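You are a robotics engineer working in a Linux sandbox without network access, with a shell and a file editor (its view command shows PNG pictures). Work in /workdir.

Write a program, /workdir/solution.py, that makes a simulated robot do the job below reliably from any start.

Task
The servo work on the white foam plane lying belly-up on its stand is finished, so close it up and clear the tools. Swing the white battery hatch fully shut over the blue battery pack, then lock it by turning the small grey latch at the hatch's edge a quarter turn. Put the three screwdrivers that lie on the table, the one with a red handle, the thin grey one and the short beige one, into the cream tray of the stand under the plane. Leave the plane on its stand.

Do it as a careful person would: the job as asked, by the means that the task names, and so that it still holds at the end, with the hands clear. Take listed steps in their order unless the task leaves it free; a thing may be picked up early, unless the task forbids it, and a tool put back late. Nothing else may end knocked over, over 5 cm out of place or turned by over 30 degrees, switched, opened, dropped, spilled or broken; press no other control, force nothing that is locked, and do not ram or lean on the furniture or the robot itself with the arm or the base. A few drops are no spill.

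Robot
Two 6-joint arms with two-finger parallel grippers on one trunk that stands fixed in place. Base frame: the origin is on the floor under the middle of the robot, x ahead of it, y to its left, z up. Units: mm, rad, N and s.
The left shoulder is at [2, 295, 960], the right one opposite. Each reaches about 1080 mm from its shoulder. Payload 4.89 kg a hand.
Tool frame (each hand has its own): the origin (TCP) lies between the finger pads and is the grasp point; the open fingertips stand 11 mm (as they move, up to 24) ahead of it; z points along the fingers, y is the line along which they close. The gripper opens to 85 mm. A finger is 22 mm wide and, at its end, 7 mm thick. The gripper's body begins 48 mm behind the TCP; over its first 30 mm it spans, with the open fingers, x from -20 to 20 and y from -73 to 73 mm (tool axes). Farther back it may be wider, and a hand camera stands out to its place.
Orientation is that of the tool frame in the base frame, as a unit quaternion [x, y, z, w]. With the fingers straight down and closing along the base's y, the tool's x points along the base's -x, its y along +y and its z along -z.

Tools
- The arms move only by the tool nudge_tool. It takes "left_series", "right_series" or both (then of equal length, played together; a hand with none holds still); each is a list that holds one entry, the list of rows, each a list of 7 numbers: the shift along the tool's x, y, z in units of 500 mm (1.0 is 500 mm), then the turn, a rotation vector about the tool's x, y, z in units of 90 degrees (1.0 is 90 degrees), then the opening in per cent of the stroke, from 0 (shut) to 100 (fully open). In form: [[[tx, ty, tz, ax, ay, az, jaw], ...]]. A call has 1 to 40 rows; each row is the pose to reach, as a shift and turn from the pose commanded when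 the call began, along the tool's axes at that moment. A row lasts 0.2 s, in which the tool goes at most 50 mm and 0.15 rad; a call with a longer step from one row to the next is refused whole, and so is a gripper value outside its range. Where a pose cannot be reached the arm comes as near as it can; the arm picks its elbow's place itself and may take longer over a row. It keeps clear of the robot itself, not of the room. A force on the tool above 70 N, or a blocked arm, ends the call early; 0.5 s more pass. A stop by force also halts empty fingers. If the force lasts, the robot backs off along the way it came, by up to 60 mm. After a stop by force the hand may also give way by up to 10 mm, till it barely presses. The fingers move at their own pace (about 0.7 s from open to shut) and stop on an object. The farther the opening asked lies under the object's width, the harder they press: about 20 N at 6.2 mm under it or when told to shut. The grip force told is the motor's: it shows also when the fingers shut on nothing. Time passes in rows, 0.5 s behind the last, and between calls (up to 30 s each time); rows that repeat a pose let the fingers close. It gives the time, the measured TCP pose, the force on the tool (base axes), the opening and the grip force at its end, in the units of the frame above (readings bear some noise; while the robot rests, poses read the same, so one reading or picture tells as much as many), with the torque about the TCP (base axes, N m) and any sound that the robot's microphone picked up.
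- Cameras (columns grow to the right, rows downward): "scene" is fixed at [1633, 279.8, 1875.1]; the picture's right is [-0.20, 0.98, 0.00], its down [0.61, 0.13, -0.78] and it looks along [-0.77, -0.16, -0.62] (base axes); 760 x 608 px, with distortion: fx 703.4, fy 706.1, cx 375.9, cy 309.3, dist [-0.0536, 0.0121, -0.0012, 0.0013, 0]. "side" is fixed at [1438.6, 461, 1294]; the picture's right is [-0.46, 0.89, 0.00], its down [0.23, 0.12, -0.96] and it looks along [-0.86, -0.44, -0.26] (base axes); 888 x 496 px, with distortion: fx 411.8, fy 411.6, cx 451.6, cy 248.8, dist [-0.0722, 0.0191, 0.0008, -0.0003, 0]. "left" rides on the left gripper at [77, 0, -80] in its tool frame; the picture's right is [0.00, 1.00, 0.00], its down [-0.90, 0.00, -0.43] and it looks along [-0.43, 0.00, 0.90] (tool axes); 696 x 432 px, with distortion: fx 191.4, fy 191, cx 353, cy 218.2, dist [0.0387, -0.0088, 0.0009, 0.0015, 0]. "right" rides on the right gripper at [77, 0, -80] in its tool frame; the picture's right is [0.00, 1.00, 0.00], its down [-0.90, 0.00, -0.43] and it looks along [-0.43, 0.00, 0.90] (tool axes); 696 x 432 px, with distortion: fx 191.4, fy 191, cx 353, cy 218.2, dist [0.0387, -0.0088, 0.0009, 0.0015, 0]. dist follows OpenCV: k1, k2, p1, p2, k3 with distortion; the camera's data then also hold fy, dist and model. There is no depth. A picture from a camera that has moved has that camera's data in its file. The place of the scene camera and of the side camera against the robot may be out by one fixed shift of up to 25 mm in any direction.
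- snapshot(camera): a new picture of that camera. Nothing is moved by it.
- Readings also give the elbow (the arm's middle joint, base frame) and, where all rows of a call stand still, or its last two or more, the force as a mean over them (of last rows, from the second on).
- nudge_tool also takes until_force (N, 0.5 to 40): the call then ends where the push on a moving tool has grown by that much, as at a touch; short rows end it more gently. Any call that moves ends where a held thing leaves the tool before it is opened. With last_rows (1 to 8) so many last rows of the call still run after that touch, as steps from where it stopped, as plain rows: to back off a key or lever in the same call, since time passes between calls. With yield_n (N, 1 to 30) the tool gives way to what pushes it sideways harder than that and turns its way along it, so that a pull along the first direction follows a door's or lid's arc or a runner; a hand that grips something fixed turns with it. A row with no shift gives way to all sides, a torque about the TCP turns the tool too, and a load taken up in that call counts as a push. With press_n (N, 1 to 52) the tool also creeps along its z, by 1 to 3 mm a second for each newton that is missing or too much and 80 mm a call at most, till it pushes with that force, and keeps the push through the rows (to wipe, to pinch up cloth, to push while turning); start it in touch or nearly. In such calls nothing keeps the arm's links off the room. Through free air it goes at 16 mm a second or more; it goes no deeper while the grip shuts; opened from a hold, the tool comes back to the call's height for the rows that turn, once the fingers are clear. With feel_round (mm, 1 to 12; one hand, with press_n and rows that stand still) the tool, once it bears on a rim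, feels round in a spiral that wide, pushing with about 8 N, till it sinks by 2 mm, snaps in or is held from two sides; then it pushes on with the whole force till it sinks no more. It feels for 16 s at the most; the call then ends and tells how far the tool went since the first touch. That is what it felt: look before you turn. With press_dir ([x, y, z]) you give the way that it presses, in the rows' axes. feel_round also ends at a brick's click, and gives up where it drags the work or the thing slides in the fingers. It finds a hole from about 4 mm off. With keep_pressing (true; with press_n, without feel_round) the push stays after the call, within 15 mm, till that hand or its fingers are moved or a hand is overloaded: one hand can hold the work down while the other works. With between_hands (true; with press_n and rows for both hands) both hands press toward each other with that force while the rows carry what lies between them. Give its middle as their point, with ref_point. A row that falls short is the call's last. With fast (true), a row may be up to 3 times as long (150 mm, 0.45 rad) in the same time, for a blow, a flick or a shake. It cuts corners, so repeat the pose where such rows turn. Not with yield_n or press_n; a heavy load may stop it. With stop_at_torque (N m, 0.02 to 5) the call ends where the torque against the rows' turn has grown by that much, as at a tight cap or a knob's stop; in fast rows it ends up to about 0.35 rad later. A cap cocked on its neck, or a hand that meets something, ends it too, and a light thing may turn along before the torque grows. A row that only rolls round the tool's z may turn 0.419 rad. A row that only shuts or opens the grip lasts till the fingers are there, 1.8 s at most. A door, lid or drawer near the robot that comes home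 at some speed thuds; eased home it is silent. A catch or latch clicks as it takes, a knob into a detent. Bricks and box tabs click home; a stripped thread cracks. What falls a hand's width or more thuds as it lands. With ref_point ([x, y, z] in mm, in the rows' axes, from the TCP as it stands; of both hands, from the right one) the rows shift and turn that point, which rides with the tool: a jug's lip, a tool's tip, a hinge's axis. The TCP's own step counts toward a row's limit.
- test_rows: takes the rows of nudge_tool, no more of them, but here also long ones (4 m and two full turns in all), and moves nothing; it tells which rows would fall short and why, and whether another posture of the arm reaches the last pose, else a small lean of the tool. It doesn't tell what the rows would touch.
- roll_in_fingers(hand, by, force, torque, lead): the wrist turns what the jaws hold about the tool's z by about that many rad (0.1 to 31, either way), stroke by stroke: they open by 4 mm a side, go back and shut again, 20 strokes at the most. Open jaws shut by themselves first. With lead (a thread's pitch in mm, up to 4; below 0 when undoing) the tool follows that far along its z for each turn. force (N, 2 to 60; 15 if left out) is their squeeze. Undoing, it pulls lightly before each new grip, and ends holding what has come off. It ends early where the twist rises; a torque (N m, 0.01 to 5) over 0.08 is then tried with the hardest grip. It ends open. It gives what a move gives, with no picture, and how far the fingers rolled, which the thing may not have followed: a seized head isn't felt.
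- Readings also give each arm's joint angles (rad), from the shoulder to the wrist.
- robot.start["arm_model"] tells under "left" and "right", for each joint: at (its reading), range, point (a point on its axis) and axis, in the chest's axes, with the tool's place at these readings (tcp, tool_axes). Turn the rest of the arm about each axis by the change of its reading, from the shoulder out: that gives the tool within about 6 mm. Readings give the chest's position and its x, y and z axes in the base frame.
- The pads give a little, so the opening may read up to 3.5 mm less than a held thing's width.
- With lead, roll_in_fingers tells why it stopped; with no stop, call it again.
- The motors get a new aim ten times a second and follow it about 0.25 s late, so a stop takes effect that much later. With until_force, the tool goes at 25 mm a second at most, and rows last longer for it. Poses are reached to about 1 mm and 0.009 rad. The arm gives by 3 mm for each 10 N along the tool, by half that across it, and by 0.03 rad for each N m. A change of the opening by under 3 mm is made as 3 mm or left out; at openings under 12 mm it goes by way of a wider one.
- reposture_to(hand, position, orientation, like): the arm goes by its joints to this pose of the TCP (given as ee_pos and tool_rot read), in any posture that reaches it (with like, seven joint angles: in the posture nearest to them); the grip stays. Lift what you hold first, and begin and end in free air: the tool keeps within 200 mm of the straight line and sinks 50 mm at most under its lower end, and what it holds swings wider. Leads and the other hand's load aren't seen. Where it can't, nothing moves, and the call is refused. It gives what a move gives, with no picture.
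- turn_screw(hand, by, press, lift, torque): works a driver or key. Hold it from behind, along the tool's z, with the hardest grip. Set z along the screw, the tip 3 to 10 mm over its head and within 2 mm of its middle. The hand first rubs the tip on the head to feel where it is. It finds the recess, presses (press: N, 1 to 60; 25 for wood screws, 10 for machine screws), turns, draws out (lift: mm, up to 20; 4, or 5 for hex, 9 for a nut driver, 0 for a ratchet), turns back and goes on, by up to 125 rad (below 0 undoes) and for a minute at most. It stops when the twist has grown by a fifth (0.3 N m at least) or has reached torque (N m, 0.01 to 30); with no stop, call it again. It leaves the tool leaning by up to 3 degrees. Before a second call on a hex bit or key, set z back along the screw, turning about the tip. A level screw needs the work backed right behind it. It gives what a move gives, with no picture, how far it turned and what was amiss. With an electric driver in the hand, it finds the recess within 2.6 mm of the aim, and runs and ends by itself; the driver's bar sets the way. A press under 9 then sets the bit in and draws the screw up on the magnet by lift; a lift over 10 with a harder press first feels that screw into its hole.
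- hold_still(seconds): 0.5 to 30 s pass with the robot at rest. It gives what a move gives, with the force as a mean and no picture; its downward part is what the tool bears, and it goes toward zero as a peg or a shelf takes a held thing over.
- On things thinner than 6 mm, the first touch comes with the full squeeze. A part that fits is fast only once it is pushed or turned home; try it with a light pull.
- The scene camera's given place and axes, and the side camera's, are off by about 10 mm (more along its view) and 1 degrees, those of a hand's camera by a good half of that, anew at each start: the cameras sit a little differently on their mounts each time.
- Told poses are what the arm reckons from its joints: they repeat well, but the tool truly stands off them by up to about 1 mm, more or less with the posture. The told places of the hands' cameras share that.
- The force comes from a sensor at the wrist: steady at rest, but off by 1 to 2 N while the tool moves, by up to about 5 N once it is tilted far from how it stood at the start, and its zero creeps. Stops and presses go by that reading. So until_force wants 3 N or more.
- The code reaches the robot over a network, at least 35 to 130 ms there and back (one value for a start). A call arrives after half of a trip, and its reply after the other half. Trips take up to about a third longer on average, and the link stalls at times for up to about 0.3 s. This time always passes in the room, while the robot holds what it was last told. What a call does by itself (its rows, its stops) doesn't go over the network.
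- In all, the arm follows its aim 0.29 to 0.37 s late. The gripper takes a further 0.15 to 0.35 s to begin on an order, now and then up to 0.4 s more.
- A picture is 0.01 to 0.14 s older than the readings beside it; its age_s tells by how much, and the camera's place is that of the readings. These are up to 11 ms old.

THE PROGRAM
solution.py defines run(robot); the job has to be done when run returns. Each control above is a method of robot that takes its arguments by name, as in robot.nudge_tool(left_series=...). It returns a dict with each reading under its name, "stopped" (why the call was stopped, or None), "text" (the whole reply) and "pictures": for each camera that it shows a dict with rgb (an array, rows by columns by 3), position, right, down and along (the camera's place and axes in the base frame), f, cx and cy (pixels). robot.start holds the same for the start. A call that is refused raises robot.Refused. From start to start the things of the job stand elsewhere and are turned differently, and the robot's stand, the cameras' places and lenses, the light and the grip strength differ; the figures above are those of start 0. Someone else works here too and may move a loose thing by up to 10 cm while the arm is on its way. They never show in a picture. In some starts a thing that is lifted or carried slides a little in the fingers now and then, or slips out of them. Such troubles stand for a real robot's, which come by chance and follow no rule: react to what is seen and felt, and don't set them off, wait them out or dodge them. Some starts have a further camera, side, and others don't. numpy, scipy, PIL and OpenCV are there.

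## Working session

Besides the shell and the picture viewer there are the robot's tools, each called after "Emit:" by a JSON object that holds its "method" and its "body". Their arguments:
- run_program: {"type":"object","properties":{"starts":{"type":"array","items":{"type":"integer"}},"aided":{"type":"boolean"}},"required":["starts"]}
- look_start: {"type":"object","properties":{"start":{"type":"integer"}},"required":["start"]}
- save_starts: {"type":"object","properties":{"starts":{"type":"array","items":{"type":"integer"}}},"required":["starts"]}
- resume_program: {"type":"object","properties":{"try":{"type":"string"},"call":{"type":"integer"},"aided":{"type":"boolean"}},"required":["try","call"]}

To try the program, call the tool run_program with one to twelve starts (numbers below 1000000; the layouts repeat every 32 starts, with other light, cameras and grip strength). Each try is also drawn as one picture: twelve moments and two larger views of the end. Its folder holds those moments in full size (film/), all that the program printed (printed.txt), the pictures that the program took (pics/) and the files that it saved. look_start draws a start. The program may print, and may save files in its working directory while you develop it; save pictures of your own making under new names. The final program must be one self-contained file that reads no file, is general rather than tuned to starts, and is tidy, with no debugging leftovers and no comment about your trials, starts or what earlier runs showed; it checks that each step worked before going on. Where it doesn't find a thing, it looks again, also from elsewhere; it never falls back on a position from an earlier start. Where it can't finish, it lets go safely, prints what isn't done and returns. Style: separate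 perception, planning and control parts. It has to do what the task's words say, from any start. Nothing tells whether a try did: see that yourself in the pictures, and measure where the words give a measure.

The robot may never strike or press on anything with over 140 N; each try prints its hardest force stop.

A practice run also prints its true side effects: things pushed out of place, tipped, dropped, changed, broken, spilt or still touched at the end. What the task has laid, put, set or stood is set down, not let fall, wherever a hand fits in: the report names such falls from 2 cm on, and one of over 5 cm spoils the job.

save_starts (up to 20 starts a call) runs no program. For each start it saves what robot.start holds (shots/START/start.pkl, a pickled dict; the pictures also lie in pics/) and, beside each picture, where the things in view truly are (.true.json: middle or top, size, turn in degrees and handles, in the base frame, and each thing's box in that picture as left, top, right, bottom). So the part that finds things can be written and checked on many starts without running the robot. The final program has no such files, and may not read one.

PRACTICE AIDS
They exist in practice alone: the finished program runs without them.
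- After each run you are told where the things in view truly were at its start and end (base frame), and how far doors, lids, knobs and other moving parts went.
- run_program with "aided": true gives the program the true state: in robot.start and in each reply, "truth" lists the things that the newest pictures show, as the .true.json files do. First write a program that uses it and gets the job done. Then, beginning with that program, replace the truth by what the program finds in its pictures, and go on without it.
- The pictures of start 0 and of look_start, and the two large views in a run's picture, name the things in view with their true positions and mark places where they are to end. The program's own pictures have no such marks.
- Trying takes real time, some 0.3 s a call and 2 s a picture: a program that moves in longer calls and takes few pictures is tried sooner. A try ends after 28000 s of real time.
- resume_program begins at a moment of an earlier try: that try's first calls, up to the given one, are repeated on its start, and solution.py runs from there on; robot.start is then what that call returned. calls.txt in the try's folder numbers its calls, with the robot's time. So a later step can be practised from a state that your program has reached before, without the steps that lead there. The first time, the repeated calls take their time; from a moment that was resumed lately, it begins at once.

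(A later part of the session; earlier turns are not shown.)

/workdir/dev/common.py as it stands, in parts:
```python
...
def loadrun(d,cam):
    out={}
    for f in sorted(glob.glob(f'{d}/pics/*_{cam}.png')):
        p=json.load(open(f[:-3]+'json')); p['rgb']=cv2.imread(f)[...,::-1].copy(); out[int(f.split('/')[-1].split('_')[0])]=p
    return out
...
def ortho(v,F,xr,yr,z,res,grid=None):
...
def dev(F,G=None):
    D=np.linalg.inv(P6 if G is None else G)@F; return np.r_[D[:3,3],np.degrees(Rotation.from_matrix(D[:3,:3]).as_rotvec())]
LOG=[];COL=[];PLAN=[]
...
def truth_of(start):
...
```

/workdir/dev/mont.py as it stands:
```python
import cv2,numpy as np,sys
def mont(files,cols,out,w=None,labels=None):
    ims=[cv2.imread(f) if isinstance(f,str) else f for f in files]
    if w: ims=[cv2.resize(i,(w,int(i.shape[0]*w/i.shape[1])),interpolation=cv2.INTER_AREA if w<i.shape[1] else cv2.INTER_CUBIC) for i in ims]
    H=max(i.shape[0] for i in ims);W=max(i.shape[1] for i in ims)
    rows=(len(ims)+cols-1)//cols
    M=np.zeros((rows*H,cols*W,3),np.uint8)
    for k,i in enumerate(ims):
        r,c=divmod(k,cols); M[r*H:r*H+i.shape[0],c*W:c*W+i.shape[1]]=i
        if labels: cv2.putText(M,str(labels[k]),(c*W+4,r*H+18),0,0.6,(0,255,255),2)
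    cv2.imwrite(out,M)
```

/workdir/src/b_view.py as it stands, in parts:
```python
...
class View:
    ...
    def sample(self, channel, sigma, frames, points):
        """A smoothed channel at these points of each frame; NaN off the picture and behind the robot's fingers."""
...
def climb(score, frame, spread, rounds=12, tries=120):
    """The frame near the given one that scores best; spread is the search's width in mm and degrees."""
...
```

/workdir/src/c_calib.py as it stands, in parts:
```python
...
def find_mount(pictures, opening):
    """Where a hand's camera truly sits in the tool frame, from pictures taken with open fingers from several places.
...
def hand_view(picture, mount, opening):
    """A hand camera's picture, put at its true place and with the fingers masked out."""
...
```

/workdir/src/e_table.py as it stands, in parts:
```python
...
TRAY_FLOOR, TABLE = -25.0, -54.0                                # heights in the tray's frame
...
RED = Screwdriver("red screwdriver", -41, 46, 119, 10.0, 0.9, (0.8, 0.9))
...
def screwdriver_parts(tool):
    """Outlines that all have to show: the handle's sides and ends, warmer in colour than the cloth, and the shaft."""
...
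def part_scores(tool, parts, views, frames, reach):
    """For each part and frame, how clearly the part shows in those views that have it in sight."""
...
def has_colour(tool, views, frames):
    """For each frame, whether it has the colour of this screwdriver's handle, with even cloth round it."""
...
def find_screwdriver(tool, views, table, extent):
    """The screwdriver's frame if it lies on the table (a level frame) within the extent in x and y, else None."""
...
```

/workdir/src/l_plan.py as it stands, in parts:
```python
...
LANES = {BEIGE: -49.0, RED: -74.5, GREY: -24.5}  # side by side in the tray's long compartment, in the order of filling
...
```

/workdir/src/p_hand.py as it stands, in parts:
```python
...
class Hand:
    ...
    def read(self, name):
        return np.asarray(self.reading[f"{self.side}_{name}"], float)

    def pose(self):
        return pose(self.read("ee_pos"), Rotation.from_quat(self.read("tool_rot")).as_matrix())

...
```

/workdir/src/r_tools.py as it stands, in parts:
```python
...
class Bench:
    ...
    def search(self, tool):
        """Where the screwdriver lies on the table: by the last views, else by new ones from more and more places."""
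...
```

Emit:
{"method": "run_program", "body": {"starts": [12,13,26,23]}}

```text
start 12: the program ran to its end; ended at 203 s after 107 calls; force stops 0; side effects: none; picture: runs/008_start12/film.png
truly, at the start (base frame, mm): battery hatch middle [721.0, -140.0, 1166.0], turned to 80.0 degrees (shut 0.0, open 165.0); hatch latch middle [650.0, -86.0, 1131.0], turned to 90.0 degrees (shut 0.0, open 90.0); flat screwdriver middle [923.0, 283.0, 770.0], turned -130.0 degrees; parts tray middle [741.0, -72.0, 797.0], turned 168.0 degrees; fine screwdriver middle [716.0, 232.0, 768.0], turned 135.0 degrees; pocket screwdriver middle [640.0, 166.0, 766.0], turned 135.0 degrees; elevator link adjuster middle [246.0, -55.0, 1092.0], turned to 360.0 degrees (shut 0.0, open 1080.0); elevator middle [209.0, -11.0, 1068.0], turned to 3.0 degrees (shut 0.0, open 30.0); right main wheel middle [646.0, 38.0, 1200.0], turned to -0.2 degrees (shut 0.0, open 360.0); rudder middle [181.0, -3.0, 976.0], turned to -3.0 degrees (shut 0.0, open 35.0)
truly, at the end (base frame, mm): battery hatch middle [726.0, -100.0, 1121.0], turned to -0.0 degrees (shut 0.0, open 165.0); hatch latch middle [653.0, -90.0, 1131.0], turned to 0.6 degrees (shut 0.0, open 90.0); flat screwdriver middle [677.0, 0.0, 798.0], turned -102.0 degrees; parts tray middle [739.0, -71.0, 797.0], turned 169.0 degrees; fine screwdriver middle [728.0, -7.0, 797.0], turned -101.0 degrees; pocket screwdriver middle [708.0, 18.0, 795.0], turned -99.0 degrees; right main wheel middle [646.0, 38.0, 1200.0], turned to -0.1 degrees (shut 0.0, open 360.0); left main wheel middle [603.0, -211.0, 1193.0], turned to -0.1 degrees (shut 0.0, open 360.0); nose wheel middle [873.0, -129.0, 1180.0], turned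 to -0.1 degrees (shut 0.0, open 360.0); foam trainer plane middle [589.0, -76.0, 1037.0], turned 170.0 degrees; nose gear middle [874.0, -134.0, 1151.0], turned to 0.0 degrees (shut 0.0, open 40.0); steering clamp screw middle [849.0, -147.0, 1117.0], turned to 0.0 degrees (shut 0.0, open 360.0); elevator trim slider middle [942.0, 111.0, 815.0], slid to 0.0 (shut -9.0, open 9.0); elevator stick middle [960.0, 80.0, 831.0], turned to -0.0 degrees (shut 0.0, open 25.0); servo tester knob middle [890.0, 390.0, 785.0], turned to -120.0 degrees (shut -120.0, open 120.0); servo horn middle [849.0, 424.0, 788.0], turned to -45.0 degrees (shut 0.0, open 60.0)
truly, parts that move: battery hatch turns from 0 (shut) to 165 (open) degrees: 80 at the start, -0 to 80 on the way, -0 at the end; hatch latch turns from 0 (shut) to 90 (open) degrees: 90 at the start, 0.6 to 90 on the way, 0.6 at the end; elevator link adjuster turns from 0 (shut) to 1080 (open) degrees: 360 at the start, 360 to 360 on the way, 360 at the end; elevator turns from 0 (shut) to 30 (open) degrees: 3 at the start, 3 to 3.4 on the way, 3.4 at the end; right main wheel turns from 0 (shut) to 360 (open) degrees: -0.2 at the start, -0.2 to -0.1 on the way, -0.1 at the end; rudder turns from 0 (shut) to 35 (open) degrees: -3 at the start, -3 to -3 on the way, -3 at the end; left main wheel turns from 0 (shut) to 360 (open) degrees: -0.2 at the start, -0.2 to -0.1 on the way, -0.1 at the end; nose wheel turns from 0 (shut) to 360 (open) degrees: -0.2 at the start, -0.2 to -0.1 on the way, -0.1 at the end
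-0.60 t=109.4 F=[0.0, -0.3, 0.7] T=[0.08, -0.06, 0.0] open=14.0/39.8 stop=stopped in row 23 (left hand): the force on the tool changed by as much as was asked; the  
tray again [0.7 0.0 0.0 yaw 0.1] 0.65
in tray short beige screwdriver [-53.9 100.6 -18.5 yaw -87.3] 0.87 [0.87] [0.87]
plan red screwdriver [949.1 312.6 771.2 yaw -131.7] [180 0 0 0 18.00 11.45]
seen red screwdriver [947.9 312.2 771.2 yaw -130.4]
touch True [-0.2 0.4 3.5 yaw 0.3] t=130.6 F=[1.0, 0.7, 1.1] T=[-0.07, 0.14, 0.02] open=36.4/0.0 stop=stopped in row 19 (left hand): the force on the tool changed by as much as was asked; the  
grip [0.1 -0.4 0.3 yaw -0.2] t=134.1 F=[0.0, 0.2, 0.9] T=[0.02, -0.01, -0.01] open=22.0/39.7 stop=None 
leg  [125.6 418.0 41.3 yaw 61.5] t=136.2 F=[0.2, 0.3, 0.9] T=[-0.02, 0.03, -0.04] open=22.0/39.9 stop=None 
leg  [-59.7 279.8 42.2 yaw 89.7] t=139.6 F=[0.0, -0.2, 0.6] T=[0.07, 0.02, -0.01] open=22.0/39.7 stop=None 
leg  [-73.9 95.3 43.3 yaw 90.3] t=142.6 F=[-0.2, 0.5, 0.3] T=[-0.06, -0.02, -0.03] open=22.0/39.8 stop=None 
laid True [-0.0 0.4 -2.8 yaw 0.2] 2.81 t=148.7 F=[0.1, 0.3, 1.7] T=[-0.05, -0.02, 0.02] open=22.0/40.2 stop=stopped in row 22 (left hand): the force on the tool changed by as much as was asked; the  
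tray again [-1.1 0.7 0.0 yaw 0.4] 0.66
in tray red screwdriver [-78.0 96.4 -15.0 yaw -89.5] 0.85 [0.88] [0.85]
plan thin grey screwdriver [745.8 200.4 769.0 yaw 135.0] [180 -5 0 0 18.00 18.00]
seen thin grey screwdriver [745.4 202.4 769.0 yaw 135.2]
touch True [0.5 -0.0 2.9 yaw -0.0] t=170.9 F=[0.5, 0.7, 2.1] T=[-0.1, 0.02, 0.02] open=32.9/0.0 stop=stopped in row 18 (left hand): the force on the tool changed by as much as was asked; the  
grip [0.2 -0.3 -0.4 yaw -0.1] t=174.3 F=[0.7, 0.2, 1.1] T=[-0.02, 0.09, -0.01] open=17.8/39.3 stop=None 
leg  [-48.9 268.1 42.2 yaw -33.0] t=176.5 F=[0.5, 0.2, 0.4] T=[-0.01, 0.05, -0.03] open=17.8/39.9 stop=None 
leg  [-59.7 279.9 42.6 yaw 89.9] t=183.7 F=[0.0, 0.2, 0.1] T=[-0.01, -0.02, 0.01] open=17.8/39.8 stop=None 
leg  [-25.2 103.6 41.4 yaw 90.0] t=186.5 F=[0.5, 0.3, 0.2] T=[-0.02, 0.07, -0.04] open=17.8/39.2 stop=None 
laid True [-0.2 0.3 -3.0 yaw -0.1] 2.98 t=192.7 F=[0.1, 0.0, 1.0] T=[0.03, 0.02, -0.01] open=17.8/39.4 stop=stopped in row 22 (left hand): the force on the tool changed by as much as was asked; the  
tray again [-1.1 0.2 0.0 yaw 0.5] 0.68
in tray thin grey screwdriver [-27.7 103.4 -16.7 yaw -88.2] 0.79 [0.85] [0.79]
Not done: taking the right hand away: the right arm fell short of its aim

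start 13: the program ran to its end; ended at 224 s after 123 calls; force stops 0; side effects: none; picture: runs/008_start13/film.png
truly, at the start (base frame, mm): battery hatch middle [721.0, -140.0, 1166.0], turned to 80.0 degrees (shut 0.0, open 165.0); hatch latch middle [650.0, -86.0, 1131.0], turned to 90.0 degrees (shut 0.0, open 90.0); flat screwdriver middle [933.0, 307.0, 770.0], turned -137.0 degrees; parts tray middle [741.0, -72.0, 797.0], turned 168.0 degrees; fine screwdriver middle [716.0, 232.0, 768.0], turned 135.0 degrees; pocket screwdriver middle [640.0, 166.0, 766.0], turned 135.0 degrees; elevator link adjuster middle [246.0, -55.0, 1092.0], turned to 360.0 degrees (shut 0.0, open 1080.0); left main wheel middle [603.0, -210.0, 1194.0], turned to -0.2 degrees (shut 0.0, open 360.0); elevator middle [209.0, -11.0, 1068.0], turned to 3.0 degrees (shut 0.0, open 30.0); right main wheel middle [646.0, 38.0, 1200.0], turned to -0.2 degrees (shut 0.0, open 360.0); rudder link adjuster middle [255.0, 10.0, 1033.0], turned to -360.0 degrees (shut 0.0, open 1080.0); foam trainer plane middle [589.0, -76.0, 1037.0], turned 170.0 degrees; battery strap middle [692.0, -115.0, 1086.0], its own corners [[696.0, -130.0, 1064.0], [680.0, -127.0, 1065.0], [688.0, -88.0, 1090.0], [704.0, -91.0, 1089.0]], 79% lying open; hook-and-loop tab middle [698.0, -79.0, 1087.0], turned 170.0 degrees; battery pack middle [694.0, -108.0, 1074.0], turned 170.0 degrees; rudder middle [181.0, -3.0, 976.0], turned to -3.0 degrees (shut 0.0, open 35.0)
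truly, at the end (base frame, mm): battery hatch middle [727.0, -101.0, 1121.0], turned to -0.0 degrees (shut 0.0, open 165.0); hatch latch middle [653.0, -90.0, 1131.0], turned to 0.5 degrees (shut 0.0, open 90.0); flat screwdriver middle [683.0, -2.0, 798.0], turned -101.0 degrees; parts tray middle [740.0, -71.0, 797.0], turned 169.0 degrees; fine screwdriver middle [731.0, -8.0, 797.0], turned -101.0 degrees; pocket screwdriver middle [709.0, 17.0, 795.0], turned -99.0 degrees; hook-and-loop tab middle [698.0, -79.0, 1087.0], turned 170.0 degrees; battery strap middle [692.0, -115.0, 1085.0], its own corners [[697.0, -130.0, 1064.0], [681.0, -127.0, 1064.0], [689.0, -88.0, 1090.0], [704.0, -91.0, 1089.0]], 78% lying open; battery pack middle [695.0, -108.0, 1074.0], turned 170.0 degrees; right main wheel middle [646.0, 37.0, 1200.0], turned to -0.0 degrees (shut 0.0, open 360.0); left main wheel middle [603.0, -211.0, 1193.0], turned to -0.1 degrees (shut 0.0, open 360.0); foam trainer plane middle [589.0, -76.0, 1037.0], turned 170.0 degrees; nose wheel middle [874.0, -130.0, 1180.0], turned to -0.1 degrees (shut 0.0, open 360.0); steering clamp screw middle [849.0, -147.0, 1117.0], turned to 0.0 degrees (shut 0.0, open 360.0); nose gear middle [874.0, -134.0, 1151.0], turned to 0.0 degrees (shut 0.0, open 40.0); elevator trim slider middle [942.0, 111.0, 815.0], slid to 0.0 (shut -9.0, open 9.0)
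truly, parts that move: battery hatch turns from 0 (shut) to 165 (open) degrees: 80 at the start, -0 to 80 on the way, -0 at the end; hatch latch turns from 0 (shut) to 90 (open) degrees: 90 at the start, 0.5 to 90 on the way, 0.5 at the end; elevator link adjuster turns from 0 (shut) to 1080 (open) degrees: 360 at the start, 360 to 360 on the way, 360 at the end; left main wheel turns from 0 (shut) to 360 (open) degrees: -0.2 at the start, -0.2 to -0.1 on the way, -0.1 at the end; elevator turns from 0 (shut) to 30 (open) degrees: 3 at the start, 3 to 3 on the way, 3 at the end; right main wheel turns from 0 (shut) to 360 (open) degrees: -0.2 at the start, -0.2 to -0 on the way, -0 at the end; rudder link adjuster turns from 0 (shut) to 1080 (open) degrees: -360 at the start, -360 to -360 on the way, -360 at the end; rudder turns from 0 (shut) to 35 (open) degrees: -3 at the start, -3 to -3 on the way, -3 at the end
topped in row 22 (left hand): the force on the tool changed by as much as was asked; the  
tray again [0.2 0.4 0.0 yaw -0.1] 0.64
in tray short beige screwdriver [-52.9 101.8 -18.5 yaw -86.3] 0.91 [0.91] [0.91]
plan red screwdriver [960.8 336.3 770.5 yaw -137.6] [0 -5 0 0 18.00 10.06]
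seen red screwdriver [961.8 335.0 770.5 yaw -136.5]
touch True [0.1 -0.0 3.6 yaw 0.1] t=148.1 F=[-0.5, 1.1, -0.6] T=[-0.14, -0.1, -0.01] open=36.0/0.0 stop=stopped in row 18 (left hand): the force on the tool changed by as much as was asked; the  
grip [0.1 -0.1 1.0 yaw -0.3] t=151.5 F=[-0.2, 0.2, -1.0] T=[-0.01, -0.04, -0.01] open=22.0/42.6 stop=None 
leg  [136.6 438.0 43.2 yaw -125.1] t=153.7 F=[-0.7, 0.3, -1.7] T=[-0.04, -0.12, -0.02] open=22.0/42.7 stop=None 
leg  [-61.4 281.3 42.3 yaw -90.3] t=157.4 F=[-0.5, 0.7, -1.2] T=[-0.08, -0.07, 0.01] open=21.6/42.6 stop=None 
leg  [-74.4 92.7 43.0 yaw -89.8] t=160.4 F=[-0.5, 0.9, -1.4] T=[-0.09, -0.08, -0.01] open=20.8/42.6 stop=None 
laid True [-0.3 -0.5 -2.5 yaw -0.3] 2.48 t=166.6 F=[-0.2, 0.5, -0.5] T=[-0.05, -0.08, 0.0] open=20.8/42.4 stop=stopped in row 22 (left hand): the force on the tool changed by as much as was asked; the  
tray again [-0.6 -0.2 0.0 yaw 0.3] 0.67
in tray red screwdriver [-71.6 97.1 -15.0 yaw -89.3] 0.86 [0.89] [0.86]
plan thin grey screwdriver [746.8 201.7 768.1 yaw 134.6] [180 0 0 4 18.00 17.82]
seen thin grey screwdriver [744.5 202.6 768.1 yaw 135.7]
touch True [-0.6 -0.2 2.9 yaw -0.2] t=193.0 F=[-0.7, 0.5, -0.2] T=[-0.08, -0.07, 0.01] open=32.4/0.1 stop=stopped in row 18 (left hand): the force on the tool changed by as much as was asked; the  
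grip [-0.7 -0.3 -0.1 yaw -0.2] t=196.4 F=[-0.6, 0.1, -1.5] T=[-0.01, -0.09, 0.0] open=18.0/43.2 stop=None 
leg  [-50.7 267.6 42.0 yaw -33.0] t=198.6 F=[-0.5, 1.1, -1.5] T=[-0.15, -0.07, -0.01] open=18.0/42.5 stop=None 
leg  [-60.0 280.0 41.4 yaw 89.8] t=205.8 F=[-0.3, 0.6, -1.4] T=[-0.09, -0.06, 0.0] open=18.0/43.1 stop=None 
leg  [-25.2 102.0 41.1 yaw 89.9] t=208.8 F=[0.0, 0.7, -1.8] T=[-0.11, -0.03, 0.0] open=18.0/42.4 stop=None 
laid True [-0.2 0.8 -4.7 yaw -0.4] 4.71 t=214.9 F=[-0.1, 0.4, 0.2] T=[-0.13, -0.02, 0.0] open=18.0/43.2 stop=stopped in row 22 (left hand): the force on the tool changed by as much as was asked; the  
tray again [-0.7 0.6 0.0 yaw 0.3] 0.68
in tray thin grey screwdriver [-24.3 105.7 -16.7 yaw -89.4] 0.79 [0.92] [0.79]
Not done: taking the right hand away: the right arm refused a move (100.23529411764706 is not a number from 0 to 100)

start 26: the program ran to its end; ended at 236 s after 121 calls; force stops 0; side effects: none; picture: runs/008_start26/film.png
truly, at the start (base frame, mm): battery hatch middle [721.0, -140.0, 1166.0], turned to 80.0 degrees (shut 0.0, open 165.0); hatch latch middle [650.0, -86.0, 1131.0], turned to 90.0 degrees (shut 0.0, open 90.0); flat screwdriver middle [835.0, 266.0, 770.0], turned 179.0 degrees; parts tray middle [741.0, -72.0, 797.0], turned 168.0 degrees; fine screwdriver middle [716.0, 232.0, 768.0], turned 135.0 degrees; pocket screwdriver middle [640.0, 166.0, 766.0], turned 135.0 degrees; elevator link adjuster middle [246.0, -55.0, 1092.0], turned to 360.0 degrees (shut 0.0, open 1080.0); right main wheel middle [646.0, 38.0, 1200.0], turned to -0.2 degrees (shut 0.0, open 360.0); elevator middle [209.0, -11.0, 1068.0], turned to 3.0 degrees (shut 0.0, open 30.0); rudder link adjuster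 middle [255.0, 10.0, 1033.0], turned to -360.0 degrees (shut 0.0, open 1080.0); rudder middle [181.0, -3.0, 976.0], turned to -3.0 degrees (shut 0.0, open 35.0); left main wheel middle [603.0, -210.0, 1194.0], turned to -0.2 degrees (shut 0.0, open 360.0); foam trainer plane middle [589.0, -76.0, 1037.0], turned 170.0 degrees
truly, at the end (base frame, mm): battery hatch middle [725.0, -101.0, 1121.0], turned to -0.0 degrees (shut 0.0, open 165.0); hatch latch middle [651.0, -90.0, 1130.0], turned to 0.4 degrees (shut 0.0, open 90.0); flat screwdriver middle [677.0, -1.0, 798.0], turned -101.0 degrees; parts tray middle [740.0, -71.0, 797.0], turned 169.0 degrees; fine screwdriver middle [728.0, -7.0, 797.0], turned -102.0 degrees; pocket screwdriver middle [708.0, 16.0, 795.0], turned -101.0 degrees; right main wheel middle [645.0, 36.0, 1201.0], turned to -0.0 degrees (shut 0.0, open 360.0); left main wheel middle [602.0, -212.0, 1192.0], turned to -0.1 degrees (shut 0.0, open 360.0); nose wheel middle [872.0, -130.0, 1180.0], turned to -0.1 degrees (shut 0.0, open 360.0); foam trainer plane middle [588.0, -76.0, 1037.0], turned 170.0 degrees; nose gear middle [873.0, -135.0, 1151.0], turned to 0.0 degrees (shut 0.0, open 40.0); steering clamp screw middle [848.0, -147.0, 1116.0], turned to 0.0 degrees (shut 0.0, open 360.0); elevator trim slider middle [942.0, 111.0, 815.0], slid to 0.0 (shut -9.0, open 9.0); elevator stick middle [960.0, 80.0, 831.0], turned to -0.0 degrees (shut 0.0, open 25.0); servo tester knob middle [890.0, 390.0, 785.0], turned to -120.0 degrees (shut -120.0, open 120.0); servo horn middle [849.0, 424.0, 788.0], turned to -45.0 degrees (shut 0.0, open 60.0)
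truly, parts that move: battery hatch turns from 0 (shut) to 165 (open) degrees: 80 at the start, -0 to 80 on the way, -0 at the end; hatch latch turns from 0 (shut) to 90 (open) degrees: 90 at the start, 0.4 to 90 on the way, 0.4 at the end; elevator link adjuster turns from 0 (shut) to 1080 (open) degrees: 360 at the start, 360 to 360 on the way, 360 at the end; right main wheel turns from 0 (shut) to 360 (open) degrees: -0.2 at the start, -0.2 to -0 on the way, -0 at the end; elevator turns from 0 (shut) to 30 (open) degrees: 3 at the start, 3 to 3 on the way, 3 at the end; rudder link adjuster turns from 0 (shut) to 1080 (open) degrees: -360 at the start, -360 to -360 on the way, -360 at the end; rudder turns from 0 (shut) to 35 (open) degrees: -3 at the start, -3 to -3 on the way, -3 at the end; left main wheel turns from 0 (shut) to 360 (open) degrees: -0.2 at the start, -0.2 to -0.1 on the way, -0.1 at the end
t=113.8 F=[0.0, -0.5, 1.4] T=[0.14, -0.07, 0.0] open=14.0/21.1 stop=stopped in row 23 (left hand): the force on the tool changed by as much as was asked; the  
tray again [0.7 1.2 0.0 yaw 0.1] 0.70
in tray short beige screwdriver [-46.2 102.9 -18.5 yaw -93.3] 0.88 [0.88] [0.88]
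plan red screwdriver [874.2 265.0 771.2 yaw 178.6] [0 15 0 0 18.00 15.62]
seen red screwdriver [874.8 265.0 771.2 yaw 179.4]
touch True [0.4 0.2 3.6 yaw -0.1] t=158.3 F=[-0.7, -0.4, 1.7] T=[0.12, -0.15, -0.01] open=36.4/0.1 stop=stopped in row 18 (left hand): the force on the tool changed by as much as was asked; the  
grip [0.2 -0.6 0.3 yaw -0.1] t=161.9 F=[-0.6, 0.0, 0.1] T=[0.04, -0.09, 0.0] open=22.0/20.7 stop=None 
leg  [69.1 356.7 43.2 yaw -169.0] t=164.1 F=[0.0, 0.3, -0.3] T=[0.02, -0.04, 0.01] open=22.0/20.9 stop=None 
leg  [-60.4 280.4 44.3 yaw -90.3] t=168.4 F=[-0.3, -0.2, 0.4] T=[0.11, -0.1, 0.01] open=22.0/20.7 stop=None 
leg  [-73.8 99.7 43.0 yaw -89.7] t=171.5 F=[-0.1, 0.0, 0.1] T=[0.09, -0.06, 0.01] open=22.0/20.7 stop=None 
laid True [0.8 -0.2 -1.7 yaw 0.3] 1.80 t=177.9 F=[-0.5, -0.2, 1.4] T=[0.07, -0.12, 0.02] open=22.0/21.4 stop=stopped in row 22 (left hand): the force on the tool changed by as much as was asked; the  
tray again [-0.6 1.4 0.0 yaw 0.4] 0.73
in tray red screwdriver [-76.0 97.4 -15.0 yaw -89.9] 0.70 [0.91] [0.7]
plan thin grey screwdriver [747.0 200.5 768.9 yaw 134.0] [180 -5 0 0 18.00 18.00]
seen thin grey screwdriver [745.4 202.0 768.9 yaw 135.4]
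touch True [0.3 0.3 3.0 yaw -0.2] t=203.5 F=[-1.1, -0.4, 1.4] T=[0.08, -0.21, 0.01] open=32.5/0.1 stop=stopped in row 18 (left hand): the force on the tool changed by as much as was asked; the  
grip [-0.4 0.5 -0.1 yaw 0.3] t=206.8 F=[-0.4, -0.4, 0.3] T=[0.1, -0.13, 0.0] open=17.8/20.6 stop=None 
leg  [-48.5 267.9 42.6 yaw -33.4] t=209.0 F=[-0.2, -0.2, -0.2] T=[0.05, -0.07, -0.02] open=17.8/20.9 stop=None 
leg  [-60.0 280.2 43.0 yaw 90.4] t=216.3 F=[-0.4, -0.6, 0.0] T=[0.13, -0.08, 0.01] open=17.8/20.6 stop=None 
leg  [-25.0 103.6 42.1 yaw 89.9] t=219.4 F=[0.1, -0.8, 0.0] T=[0.17, -0.01, 0.01] open=17.8/20.2 stop=None 
laid True [-0.6 -0.3 -3.0 yaw 0.1] 3.00 t=225.9 F=[-0.5, -1.1, 1.8] T=[0.21, -0.08, 0.01] open=17.8/20.7 stop=stopped in row 23 (left hand): the force on the tool changed by as much as was asked; the  
tray again [-0.6 1.2 0.0 yaw 0.4] 0.73
in tray thin grey screwdriver [-26.6 104.9 -16.7 yaw -89.7] 0.76 [0.92] [0.76]
Not done: taking the right hand away: the right arm fell short of its aim

start 23: the program ran to its end; ended at 209 s after 106 calls; force stops 0; side effects: none; picture: runs/008_start23/film.png
truly, at the start (base frame, mm): battery hatch middle [721.0, -140.0, 1166.0], turned to 80.0 degrees (shut 0.0, open 165.0); hatch latch middle [650.0, -86.0, 1131.0], turned to 90.0 degrees (shut 0.0, open 90.0); flat screwdriver middle [812.0, 256.0, 770.0], turned 140.0 degrees; parts tray middle [741.0, -72.0, 797.0], turned 168.0 degrees; fine screwdriver middle [716.0, 232.0, 768.0], turned 135.0 degrees; pocket screwdriver middle [640.0, 166.0, 766.0], turned 135.0 degrees; left main wheel middle [603.0, -210.0, 1194.0], turned to -0.2 degrees (shut 0.0, open 360.0); elevator link adjuster middle [246.0, -55.0, 1092.0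], turned to 360.0 degrees (shut 0.0, open 1080.0); right main wheel middle [646.0, 38.0, 1200.0], turned to -0.2 degrees (shut 0.0, open 360.0); elevator middle [209.0, -11.0, 1068.0], turned to 3.0 degrees (shut 0.0, open 30.0); rudder link adjuster middle [255.0, 10.0, 1033.0], turned to -360.0 degrees (shut 0.0, open 1080.0); foam trainer plane middle [589.0, -76.0, 1037.0], turned 170.0 degrees; battery strap middle [692.0, -115.0, 1086.0], its own corners [[696.0, -130.0, 1064.0], [680.0, -127.0, 1065.0], [688.0, -88.0, 1090.0], [704.0, -91.0, 1089.0]], 79% lying open; rudder middle [181.0, -3.0, 976.0], turned to -3.0 degrees (shut 0.0, open 35.0); battery pack middle [694.0, -108.0, 1074.0], turned 170.0 degrees
truly, at the end (base frame, mm): battery hatch middle [726.0, -100.0, 1121.0], turned to -0.0 degrees (shut 0.0, open 165.0); hatch latch middle [652.0, -90.0, 1131.0], turned to 0.4 degrees (shut 0.0, open 90.0); flat screwdriver middle [677.0, 0.0, 798.0], turned -101.0 degrees; parts tray middle [737.0, -70.0, 797.0], turned 169.0 degrees; fine screwdriver middle [728.0, -8.0, 797.0], turned -101.0 degrees; pocket screwdriver middle [712.0, 16.0, 795.0], turned -99.0 degrees; right main wheel middle [646.0, 37.0, 1200.0], turned to -0.1 degrees (shut 0.0, open 360.0); left main wheel middle [602.0, -211.0, 1193.0], turned to -0.1 degrees (shut 0.0, open 360.0); foam trainer plane middle [589.0, -76.0, 1037.0], turned 170.0 degrees; nose wheel middle [873.0, -130.0, 1180.0], turned to -0.1 degrees (shut 0.0, open 360.0); steering clamp screw middle [849.0, -147.0, 1116.0], turned to 0.0 degrees (shut 0.0, open 360.0); nose gear middle [873.0, -134.0, 1151.0], turned to 0.0 degrees (shut 0.0, open 40.0); elevator trim slider middle [942.0, 111.0, 815.0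], slid to 0.0 (shut -9.0, open 9.0); model stand middle [671.0, -69.0, 939.0], turned 168.0 degrees; elevator stick middle [960.0, 80.0, 831.0], turned to -0.0 degrees (shut 0.0, open 25.0); propeller middle [988.0, -146.0, 1045.0], turned to 0.1 degrees (shut 0.0, open 360.0)
truly, parts that move: battery hatch turns from 0 (shut) to 165 (open) degrees: 80 at the start, -0 to 80 on the way, -0 at the end; hatch latch turns from 0 (shut) to 90 (open) degrees: 90 at the start, 0.4 to 90 on the way, 0.4 at the end; left main wheel turns from 0 (shut) to 360 (open) degrees: -0.2 at the start, -0.2 to -0.1 on the way, -0.1 at the end; elevator link adjuster turns from 0 (shut) to 1080 (open) degrees: 360 at the start, 360 to 360 on the way, 360 at the end; right main wheel turns from 0 (shut) to 360 (open) degrees: -0.2 at the start, -0.2 to -0.1 on the way, -0.1 at the end; elevator turns from 0 (shut) to 30 (open) degrees: 3 at the start, 3 to 3 on the way, 3 at the end; rudder link adjuster turns from 0 (shut) to 1080 (open) degrees: -360 at the start, -360 to -360 on the way, -360 at the end; rudder turns from 0 (shut) to 35 (open) degrees: -3 at the start, -3 to -3 on the way, -3 at the end
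02] open=13.9/38.8 stop=stopped in row 23 (left hand): the force on the tool changed by as much as was asked; the  
tray again [0.3 0.6 0.0 yaw 0.1] 0.75
in tray short beige screwdriver [-50.2 100.3 -18.5 yaw -90.0] 0.82 [0.84] [0.82]
plan red screwdriver [842.1 230.5 771.2 yaw 140.6] [180 -5 0 0 18.00 17.53]
seen red screwdriver [841.1 231.9 771.2 yaw 140.5]
touch True [0.5 0.1 3.5 yaw 0.3] t=133.0 F=[-1.1, 0.3, 0.8] T=[-0.01, -0.1, 0.0] open=36.0/0.0 stop=stopped in row 19 (left hand): the force on the tool changed by as much as was asked; the  
grip [0.2 0.2 0.5 yaw -0.2] t=136.5 F=[-0.5, -0.4, -0.5] T=[0.06, -0.1, -0.02] open=22.1/39.2 stop=None 
leg  [39.4 316.2 42.5 yaw -27.8] t=138.6 F=[-1.1, 0.3, -0.3] T=[-0.03, -0.19, -0.01] open=22.1/38.7 stop=None 
leg  [-59.9 280.2 43.1 yaw 90.0] t=146.8 F=[0.1, 0.2, -0.3] T=[-0.02, 0.0, 0.0] open=22.1/39.2 stop=None 
leg  [-74.6 96.3 43.1 yaw 90.1] t=149.9 F=[-0.3, 0.3, -0.8] T=[-0.04, -0.06, 0.0] open=22.1/39.3 stop=None 
laid True [0.3 0.5 0.9 yaw -0.2] -0.92 t=155.4 F=[-0.2, 0.1, 2.1] T=[-0.02, -0.02, 0.0] open=22.1/39.3 stop=stopped in row 24 (left hand): the force on the tool changed by as much as was asked; the  
tray again [-3.3 0.9 0.0 yaw 0.3] 0.77
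in tray red screwdriver [-76.6 97.8 -15.0 yaw -90.0] 0.81 [0.89] [0.81]
plan thin grey screwdriver [746.1 200.3 769.0 yaw 135.0] [180 -5 0 0 18.00 18.00]
seen thin grey screwdriver [745.2 202.0 769.0 yaw 135.5]
touch True [1.1 -0.1 3.0 yaw 0.1] t=178.0 F=[-0.9, 0.5, 0.0] T=[-0.06, -0.12, -0.01] open=32.7/0.1 stop=stopped in row 18 (left hand): the force on the tool changed by as much as was asked; the  
grip [-0.2 0.5 -0.1 yaw -0.4] t=181.2 F=[-0.4, 0.2, 0.4] T=[-0.05, -0.09, -0.01] open=18.2/38.7 stop=None 
leg  [-48.7 267.9 43.0 yaw -32.5] t=183.3 F=[-0.4, 0.3, -1.1] T=[-0.03, -0.08, -0.01] open=18.2/38.6 stop=None 
leg  [-60.0 279.8 41.7 yaw 89.8] t=190.6 F=[-0.8, -0.5, -0.1] T=[0.08, -0.12, 0.03] open=18.2/38.5 stop=None 
leg  [-24.5 103.3 42.3 yaw 89.8] t=193.4 F=[0.0, 0.1, -0.4] T=[0.0, 0.0, 0.0] open=18.2/38.7 stop=None 
laid True [-0.5 0.4 -8.6 yaw 0.1] 8.64 t=199.0 F=[-0.4, 0.0, -0.2] T=[-0.01, -0.08, 0.0] open=18.2/38.6 stop=stopped in row 19 (left hand): the force on the tool changed by as much as was asked; the  
tray again [-3.3 0.8 0.0 yaw 0.3] 0.78
in tray thin grey screwdriver [-25.8 103.8 -16.7 yaw -89.3] 0.74 [0.97] [0.74]
Not done: taking the right hand away: the right arm refused a move (100.11764705882354 is not a number from 0 to 100)
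```

```bash
cd /workdir; for s in 12 13 26 23; do echo == $s; head -n 22 runs/008_start$s/printed.txt | cut -c1-150 | grep -v -e '^leg' -e '^grip' | sed '/plan red/,$d'; done
```

```text
== 12
  .. t=29.9 F=[0.2, -1.2, 0.8] T=[0.16, 0.03, -0.03] open=0.0/30.1 stop=stopped in row 13 (right hand): the force on the tool changed by as much as wa
hatch -0.11 0.50 [648.6 -88.6 1125.5 yaw -10.0]
latch turn [-0.0 -0.3 28.7 yaw -179.3] t=53.4 F=[-0.4, -2.2, 0.5] T=[0.25, 0.06, -0.01] open=3.8/36.9 stop=None 
latch 91.00 -1.00 [648.9 -88.5 1125.0 yaw -9.9]
tray [739.5 -70.9 815.5 yaw -11.7] 0.68 [66.9 -5.8 -72.7 yaw 90.0]
plan short beige screwdriver [656.5 149.1 767.5 yaw 134.3] [0 15 0 0 18.00 18.00]
seen short beige screwdriver [656.4 148.5 767.5 yaw 135.9]
touch True [0.5 -0.2 2.7 yaw -0.3] t=89.8 F=[0.6, 0.3, 4.2] T=[-0.14, -0.05, 0.05] open=29.7/0.1 stop=stopped in row 18 (left hand): the force on the 
laid True [-0.6 -0.0 0.5 yaw 0.2] -0.60 t=109.4 F=[0.0, -0.3, 0.7] T=[0.08, -0.06, 0.0] open=14.0/39.8 stop=stopped in row 23 (left hand): the force o
tray again [0.7 0.0 0.0 yaw 0.1] 0.65
in tray short beige screwdriver [-53.9 100.6 -18.5 yaw -87.3] 0.87 [0.87] [0.87]
== 13
  .. t=27.9 F=[-0.2, 0.2, 1.0] T=[-0.02, 0.01, 0.01] open=0.0/32.5 stop=stopped in row 14 (right hand): the force on the tool changed by as much as wa
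hatch 0.15 0.50 [649.6 -89.0 1124.8 yaw -9.9]
latch turn [0.0 -0.0 28.9 yaw -179.4] t=51.6 F=[-3.1, -1.5, 0.0] T=[-0.05, -0.05, 0.0] open=4.0/39.4 stop=None 
latch 92.00 -1.00 [650.0 -89.0 1124.9 yaw -9.9]
tray [742.6 -69.9 812.1 yaw -11.1] 0.61 [74.0 -4.7 -79.6 yaw 88.9]
plan short beige screwdriver [657.0 149.2 764.1 yaw 135.0] [0 15 0 0 18.00 18.00]
seen short beige screwdriver [656.5 149.5 764.1 yaw 136.0]
touch True [0.4 0.4 0.0 yaw -0.0] t=84.8 F=[0.5, 0.2, 1.4] T=[-0.03, 0.01, 0.02] open=28.8/0.6 stop=stopped in row 16 (left hand): the force on the to
laid True [0.4 0.6 -1.6 yaw -0.3] 1.68 t=104.5 F=[-0.1, 1.4, 0.7] T=[-0.17, -0.02, 0.01] open=14.0/42.8 stop=stopped in row 22 (left hand): the force 
tray again [0.2 0.4 0.0 yaw -0.1] 0.64
in tray short beige screwdriver [-52.9 101.8 -18.5 yaw -86.3] 0.91 [0.91] [0.91]
== 26
  .. t=30.2 F=[0.5, 0.1, 1.3] T=[-0.02, 0.02, 0.04] open=0.0/11.2 stop=stopped in row 13 (right hand): the force on the tool changed by as much as was
hatch 0.12 0.50 [649.5 -88.4 1125.3 yaw -10.1]
latch turn [0.2 0.8 28.7 yaw -179.5] t=55.5 F=[0.1, -0.3, -0.4] T=[-0.03, -0.01, 0.02] open=3.8/18.2 stop=None 
latch 92.00 -2.00 [648.5 -88.9 1125.0 yaw -10.1]
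tray [740.4 -71.2 813.2 yaw -11.6] 0.69 [81.7 -1.1 -79.0 yaw 90.3]
plan short beige screwdriver [656.7 148.3 765.2 yaw 134.3] [0 15 0 0 18.00 18.00]
seen short beige screwdriver [657.1 148.6 765.2 yaw 135.7]
touch True [-0.2 -0.3 0.4 yaw 0.1] t=93.5 F=[-0.8, -0.7, 1.9] T=[0.03, -0.12, -0.02] open=29.0/0.1 stop=stopped in row 17 (left hand): the force on th
laid True [-0.1 -0.3 -2.0 yaw -0.1] 1.88 t=113.8 F=[0.0, -0.5, 1.4] T=[0.14, -0.07, 0.0] open=14.0/21.1 stop=stopped in row 23 (left hand): the force 
tray again [0.7 1.2 0.0 yaw 0.1] 0.70
in tray short beige screwdriver [-46.2 102.9 -18.5 yaw -93.3] 0.88 [0.88] [0.88]
== 23
  .. t=28.6 F=[-1.0, 0.3, 1.7] T=[-0.04, -0.09, -0.02] open=0.0/28.6 stop=stopped in row 13 (right hand): the force on the tool changed by as much as 
hatch 0.67 1.00 [648.8 -88.5 1125.3 yaw -10.0]
latch turn [-0.1 -0.3 29.1 yaw -179.3] t=52.3 F=[0.0, 0.6, 3.8] T=[-0.07, 0.03, -0.01] open=4.0/35.9 stop=None 
latch 92.50 -0.50 [648.5 -88.5 1125.3 yaw -10.0]
tray [740.1 -70.9 814.3 yaw -11.5] 0.70 [76.1 -3.0 -72.5 yaw 90.1]
plan short beige screwdriver [656.7 148.7 766.3 yaw 134.1] [0 15 0 0 18.00 18.00]
seen short beige screwdriver [657.1 148.8 766.3 yaw 135.2]
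touch True [0.4 0.2 1.6 yaw 0.3] t=86.0 F=[-1.1, 0.1, 0.6] T=[-0.02, -0.17, -0.02] open=28.7/0.0 stop=stopped in row 18 (left hand): the force on the 
laid True [-0.4 -0.5 -0.3 yaw 0.5] 0.16 t=106.0 F=[-0.2, -0.5, 0.5] T=[0.06, -0.02, 0.02] open=13.9/38.8 stop=stopped in row 23 (left hand): the force
tray again [0.3 0.6 0.0 yaw 0.1] 0.75
in tray short beige screwdriver [-50.2 100.3 -18.5 yaw -90.0] 0.82 [0.84] [0.82]
```

```bash
cd /workdir && for s in 13 26; do echo == $s; sed -n '/in tray short/,/touch/p' runs/008_start$s/printed.txt | cut -c1-130; done; sed -n 30,42p runs/008_start12/calls.txt | cut -c1-200; cat runs/008_start12/pics/*_right.json | python3 -c "
import sys,re
print(re.findall(r'\"position\": \[[^]]*\]',sys.stdin.read().replace('\n',''))[-3:])"
```

```text
== 13
in tray short beige screwdriver [-52.9 101.8 -18.5 yaw -86.3] 0.91 [0.91] [0.91]
plan red screwdriver [960.8 336.3 770.5 yaw -137.6] [0 -5 0 0 18.00 10.06]
seen red screwdriver [961.8 335.0 770.5 yaw -136.5]
touch True [0.1 -0.0 3.6 yaw 0.1] t=148.1 F=[-0.5, 1.1, -0.6] T=[-0.14, -0.1, -0.01] open=36.0/0.0 stop=stopped in row 18 (left ha
== 26
in tray short beige screwdriver [-46.2 102.9 -18.5 yaw -93.3] 0.88 [0.88] [0.88]
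plan red screwdriver [874.2 265.0 771.2 yaw 178.6] [0 15 0 0 18.00 15.62]
seen red screwdriver [874.8 265.0 771.2 yaw 179.4]
touch True [0.4 0.2 3.6 yaw -0.1] t=158.3 F=[-0.7, -0.4, 1.7] T=[0.12, -0.15, -0.01] open=36.4/0.1 stop=stopped in row 18 (left ha
30 57.0 s nudge_tool
31 58.8 s nudge_tool
32 58.8 s snapshot
33 60.2 s nudge_tool
34 60.2 s snapshot
35 63.6 s nudge_tool
36 63.6 s snapshot
37 65.6 s nudge_tool
38 66.9 s nudge_tool
39 70.5 s nudge_tool
40 70.5 s snapshot
41 73.9 s nudge_tool
42 73.9 s snapshot
['"position": [599.7, -81.8, 1278.2]', '"position": [643.6, -90.9, 1270.8]', '"position": [679.5, -163.2, 1283.1]']
```

View /workdir/runs/008_start12/film.png

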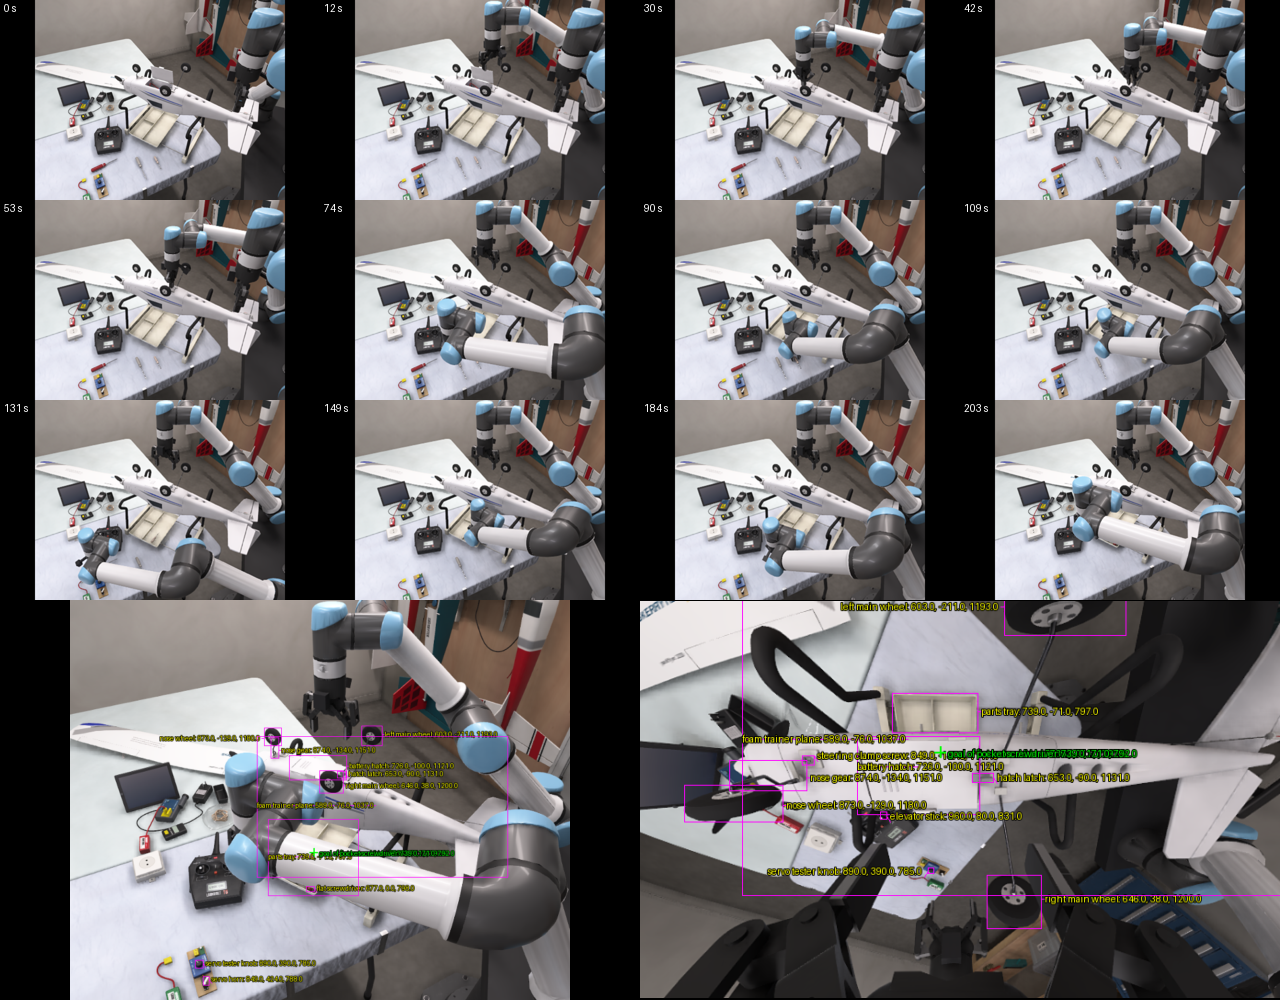

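```bash
cd /workdir && cat > dev/t.py <<'E'
from common import *
ims=[]
for s in (13,26):
    R=loadrun(f'runs/008_start{s}','left'); ks=sorted(R)[1:]; print(ks)
    mount,fit=find_mount([R[k] for k in ks[:4]],85); tr=truth_of(s)
    views=[hand_view(R[k],mount,85) for k in ks[:4]]
    LOG.clear()
    f=find_screwdriver(RED,views,tr['tray']@pose((0,0,TABLE)),((-350,450),(-50,700)))
    print(f is not None)
    for l in LOG[:4]: print(dev(l[1],tr[RED]),l[2])
    print(has_colour(RED,views,tr[RED][None]),part_scores(RED,screwdriver_parts(RED),views,tr[RED][None],3).T)
    for v in views: ims.append(ortho(v,tr[RED],(-70,140),(-50,50),0,0.6))
mont(ims,4,'out/a.png')
E
python3 dev/t.py
```

```text
[48, 50, 53, 55, 58, 67, 69, 72, 81, 84, 86, 88, 91, 93, 96, 98, 100, 103, 111, 114, 116, 125, 127, 136, 138, 140, 149, 151]
False
[-4.45 -3.05  0.    0.    0.   -0.24] [0.66 0.55 0.57 0.57 0.64]
[ -1.06  -2.98   0.     0.     0.   179.53] [0.53 0.65 0.59 0.52 0.  ]
[ -88.64  -54.74    0.     -0.     -0.   -153.78] [ 0.27  0.44  0.87 -0.    0.02]
[ -63.03  -34.92    0.     -0.     -0.   -132.63] [0.27 0.3  0.07 0.4  0.  ]
[ True] [[0.45 0.32 0.14 0.28 0.02]]
[52, 54, 57, 59, 62, 71, 73, 76, 85, 87, 89, 92, 94, 96, 99, 101, 104, 112, 115, 117, 126, 128, 135, 138, 140, 148, 150]
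True
[-1.98  0.78  0.    0.    0.    0.  ] [0.73 0.75 0.72 0.65 0.6 ]
[   1.34    0.68    0.     -0.     -0.   -179.8 ] [0.73 0.72 0.69 0.69 0.  ]
[ -78.67 -118.62    0.      0.      0.     38.34] [0.37 0.3  0.64 0.46 0.03]
[-114.81 -165.66    0.     -0.     -0.   -114.28] [ 0.19  0.44  0.89 -0.    0.  ]
[ True] [[0.76 0.7  0.66 0.51 0.58]]
```

View /workdir/out/a.png

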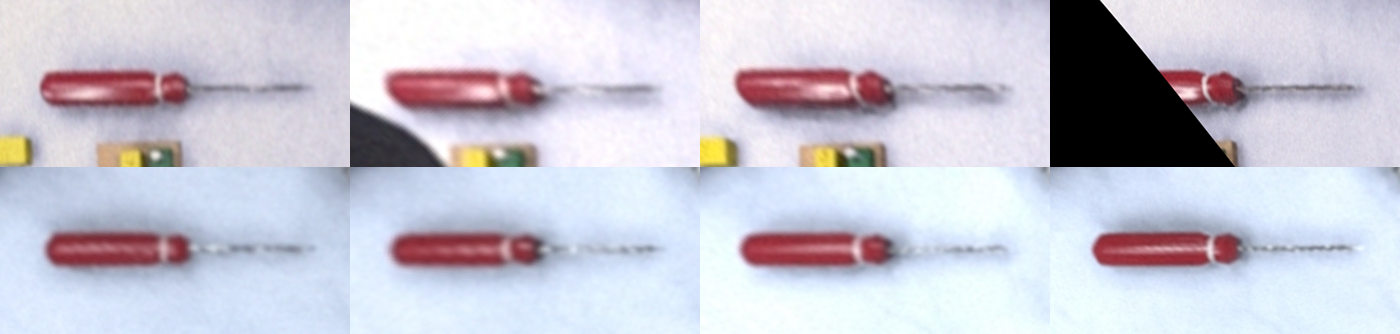

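```bash
cd /workdir && cat > dev/colstat.py <<'E'
from common import *
import re
def runs(pat): return [(d,int(re.search(r'start(\d+)',d).group(1))) for d in sorted(glob.glob(pat))]
def stats(tool,views,F):
    def warmth(points): return np.ma.masked_invalid(np.hstack([view.sample("warmth", 1.0, F[None], points) for view in views]))
    handle = warmth([(x, 0, 0) for x in np.linspace(tool.butt + 6, tool.neck - 18, 5)])
    around = warmth([(x, side * (tool.radius + 8), 0) for x in np.linspace(tool.butt, tool.tip, 8) for side in (1, -1)])
    cloth = np.ma.median(around, axis=1)
    return '%.2f/%.2f'%((np.ma.median(handle,axis=1)-cloth)[0]/tool.warmth,(np.abs(around-cloth[:,None])<.07).mean())
for d,s in runs('runs/00[78]_*'):
    R=loadrun(d,'left'); ks=sorted(R)[1:]
    mount,fit=find_mount([R[k] for k in ks[:4]],85); tr=truth_of(s)
    views=[hand_view(R[k],mount,85) for k in ks[:4]]
    for tool in LANES:
        parts=screwdriver_parts(tool)
        F,_=climb(lambda f: part_scores(tool, parts, views, f, 2.5).mean(axis=0), tr[tool], (3, 2, 0, 0, 0, 2), 8, 80)
        print(s,tool.name[:6],stats(tool,views,F),'|',*[stats(tool,[v],F) for v in views],part_scores(tool,parts,views,F[None],3)[:,0])
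E
python3 dev/colstat.py 2>/dev/null
```

```text
3 short  0.90/1.00 | 0.87/1.00 0.92/1.00 0.89/1.00 0.95/1.00 [0.78 0.78 0.79 0.73 0.64]
3 red sc 0.94/1.00 | 0.91/1.00 0.99/1.00 1.04/1.00 0.95/1.00 [0.81 0.84 0.79 0.77 0.86]
3 thin g 0.93/1.00 | 0.87/1.00 0.91/1.00 0.95/1.00 0.93/1.00 [0.78 0.79 0.74 0.67 0.66]
12 short  0.84/1.00 | 0.83/1.00 0.85/1.00 0.80/1.00 0.84/1.00 [0.76 0.74 0.75 0.69 0.5 ]
12 red sc 0.56/1.00 | 0.65/1.00 0.43/1.00 0.55/1.00 0.31/1.00 [0.68 0.59 0.63 0.6  0.55]
12 thin g 0.92/1.00 | 0.89/1.00 0.94/1.00 0.93/1.00 0.88/1.00 [0.78 0.79 0.73 0.67 0.56]
13 short  0.84/1.00 | 0.77/1.00 0.82/1.00 0.88/1.00 0.90/1.00 [0.75 0.75 0.73 0.68 0.71]
13 red sc 0.40/1.00 | 0.41/1.00 0.50/1.00 0.41/1.00 0.28/1.00 [0.66 0.55 0.58 0.56 0.63]
13 thin g 0.81/1.00 | 0.73/1.00 0.80/1.00 0.81/1.00 0.81/1.00 [0.74 0.75 0.63 0.62 0.61]
23 short  0.87/1.00 | 0.84/1.00 0.89/1.00 0.85/1.00 0.92/1.00 [0.75 0.74 0.74 0.71 0.6 ]
23 red sc 0.73/1.00 | 0.74/1.00 0.75/1.00 0.75/1.00 0.62/1.00 [0.75 0.78 0.73 0.67 0.56]
23 thin g 0.92/1.00 | 0.89/1.00 0.95/1.00 0.95/1.00 0.89/1.00 [0.76 0.78 0.73 0.67 0.59]
26 short  0.89/1.00 | 0.85/1.00 0.93/1.00 0.89/1.00 0.91/1.00 [0.73 0.74 0.72 0.65 0.63]
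26 red sc 0.67/0.91 | 0.67/1.00 0.74/1.00 0.67/0.81 0.54/1.00 [0.73 0.76 0.72 0.65 0.6 ]
26 thin g 0.92/1.00 | 0.88/1.00 0.94/1.00 0.92/1.00 0.92/1.00 [0.72 0.74 0.63 0.61 0.58]
```

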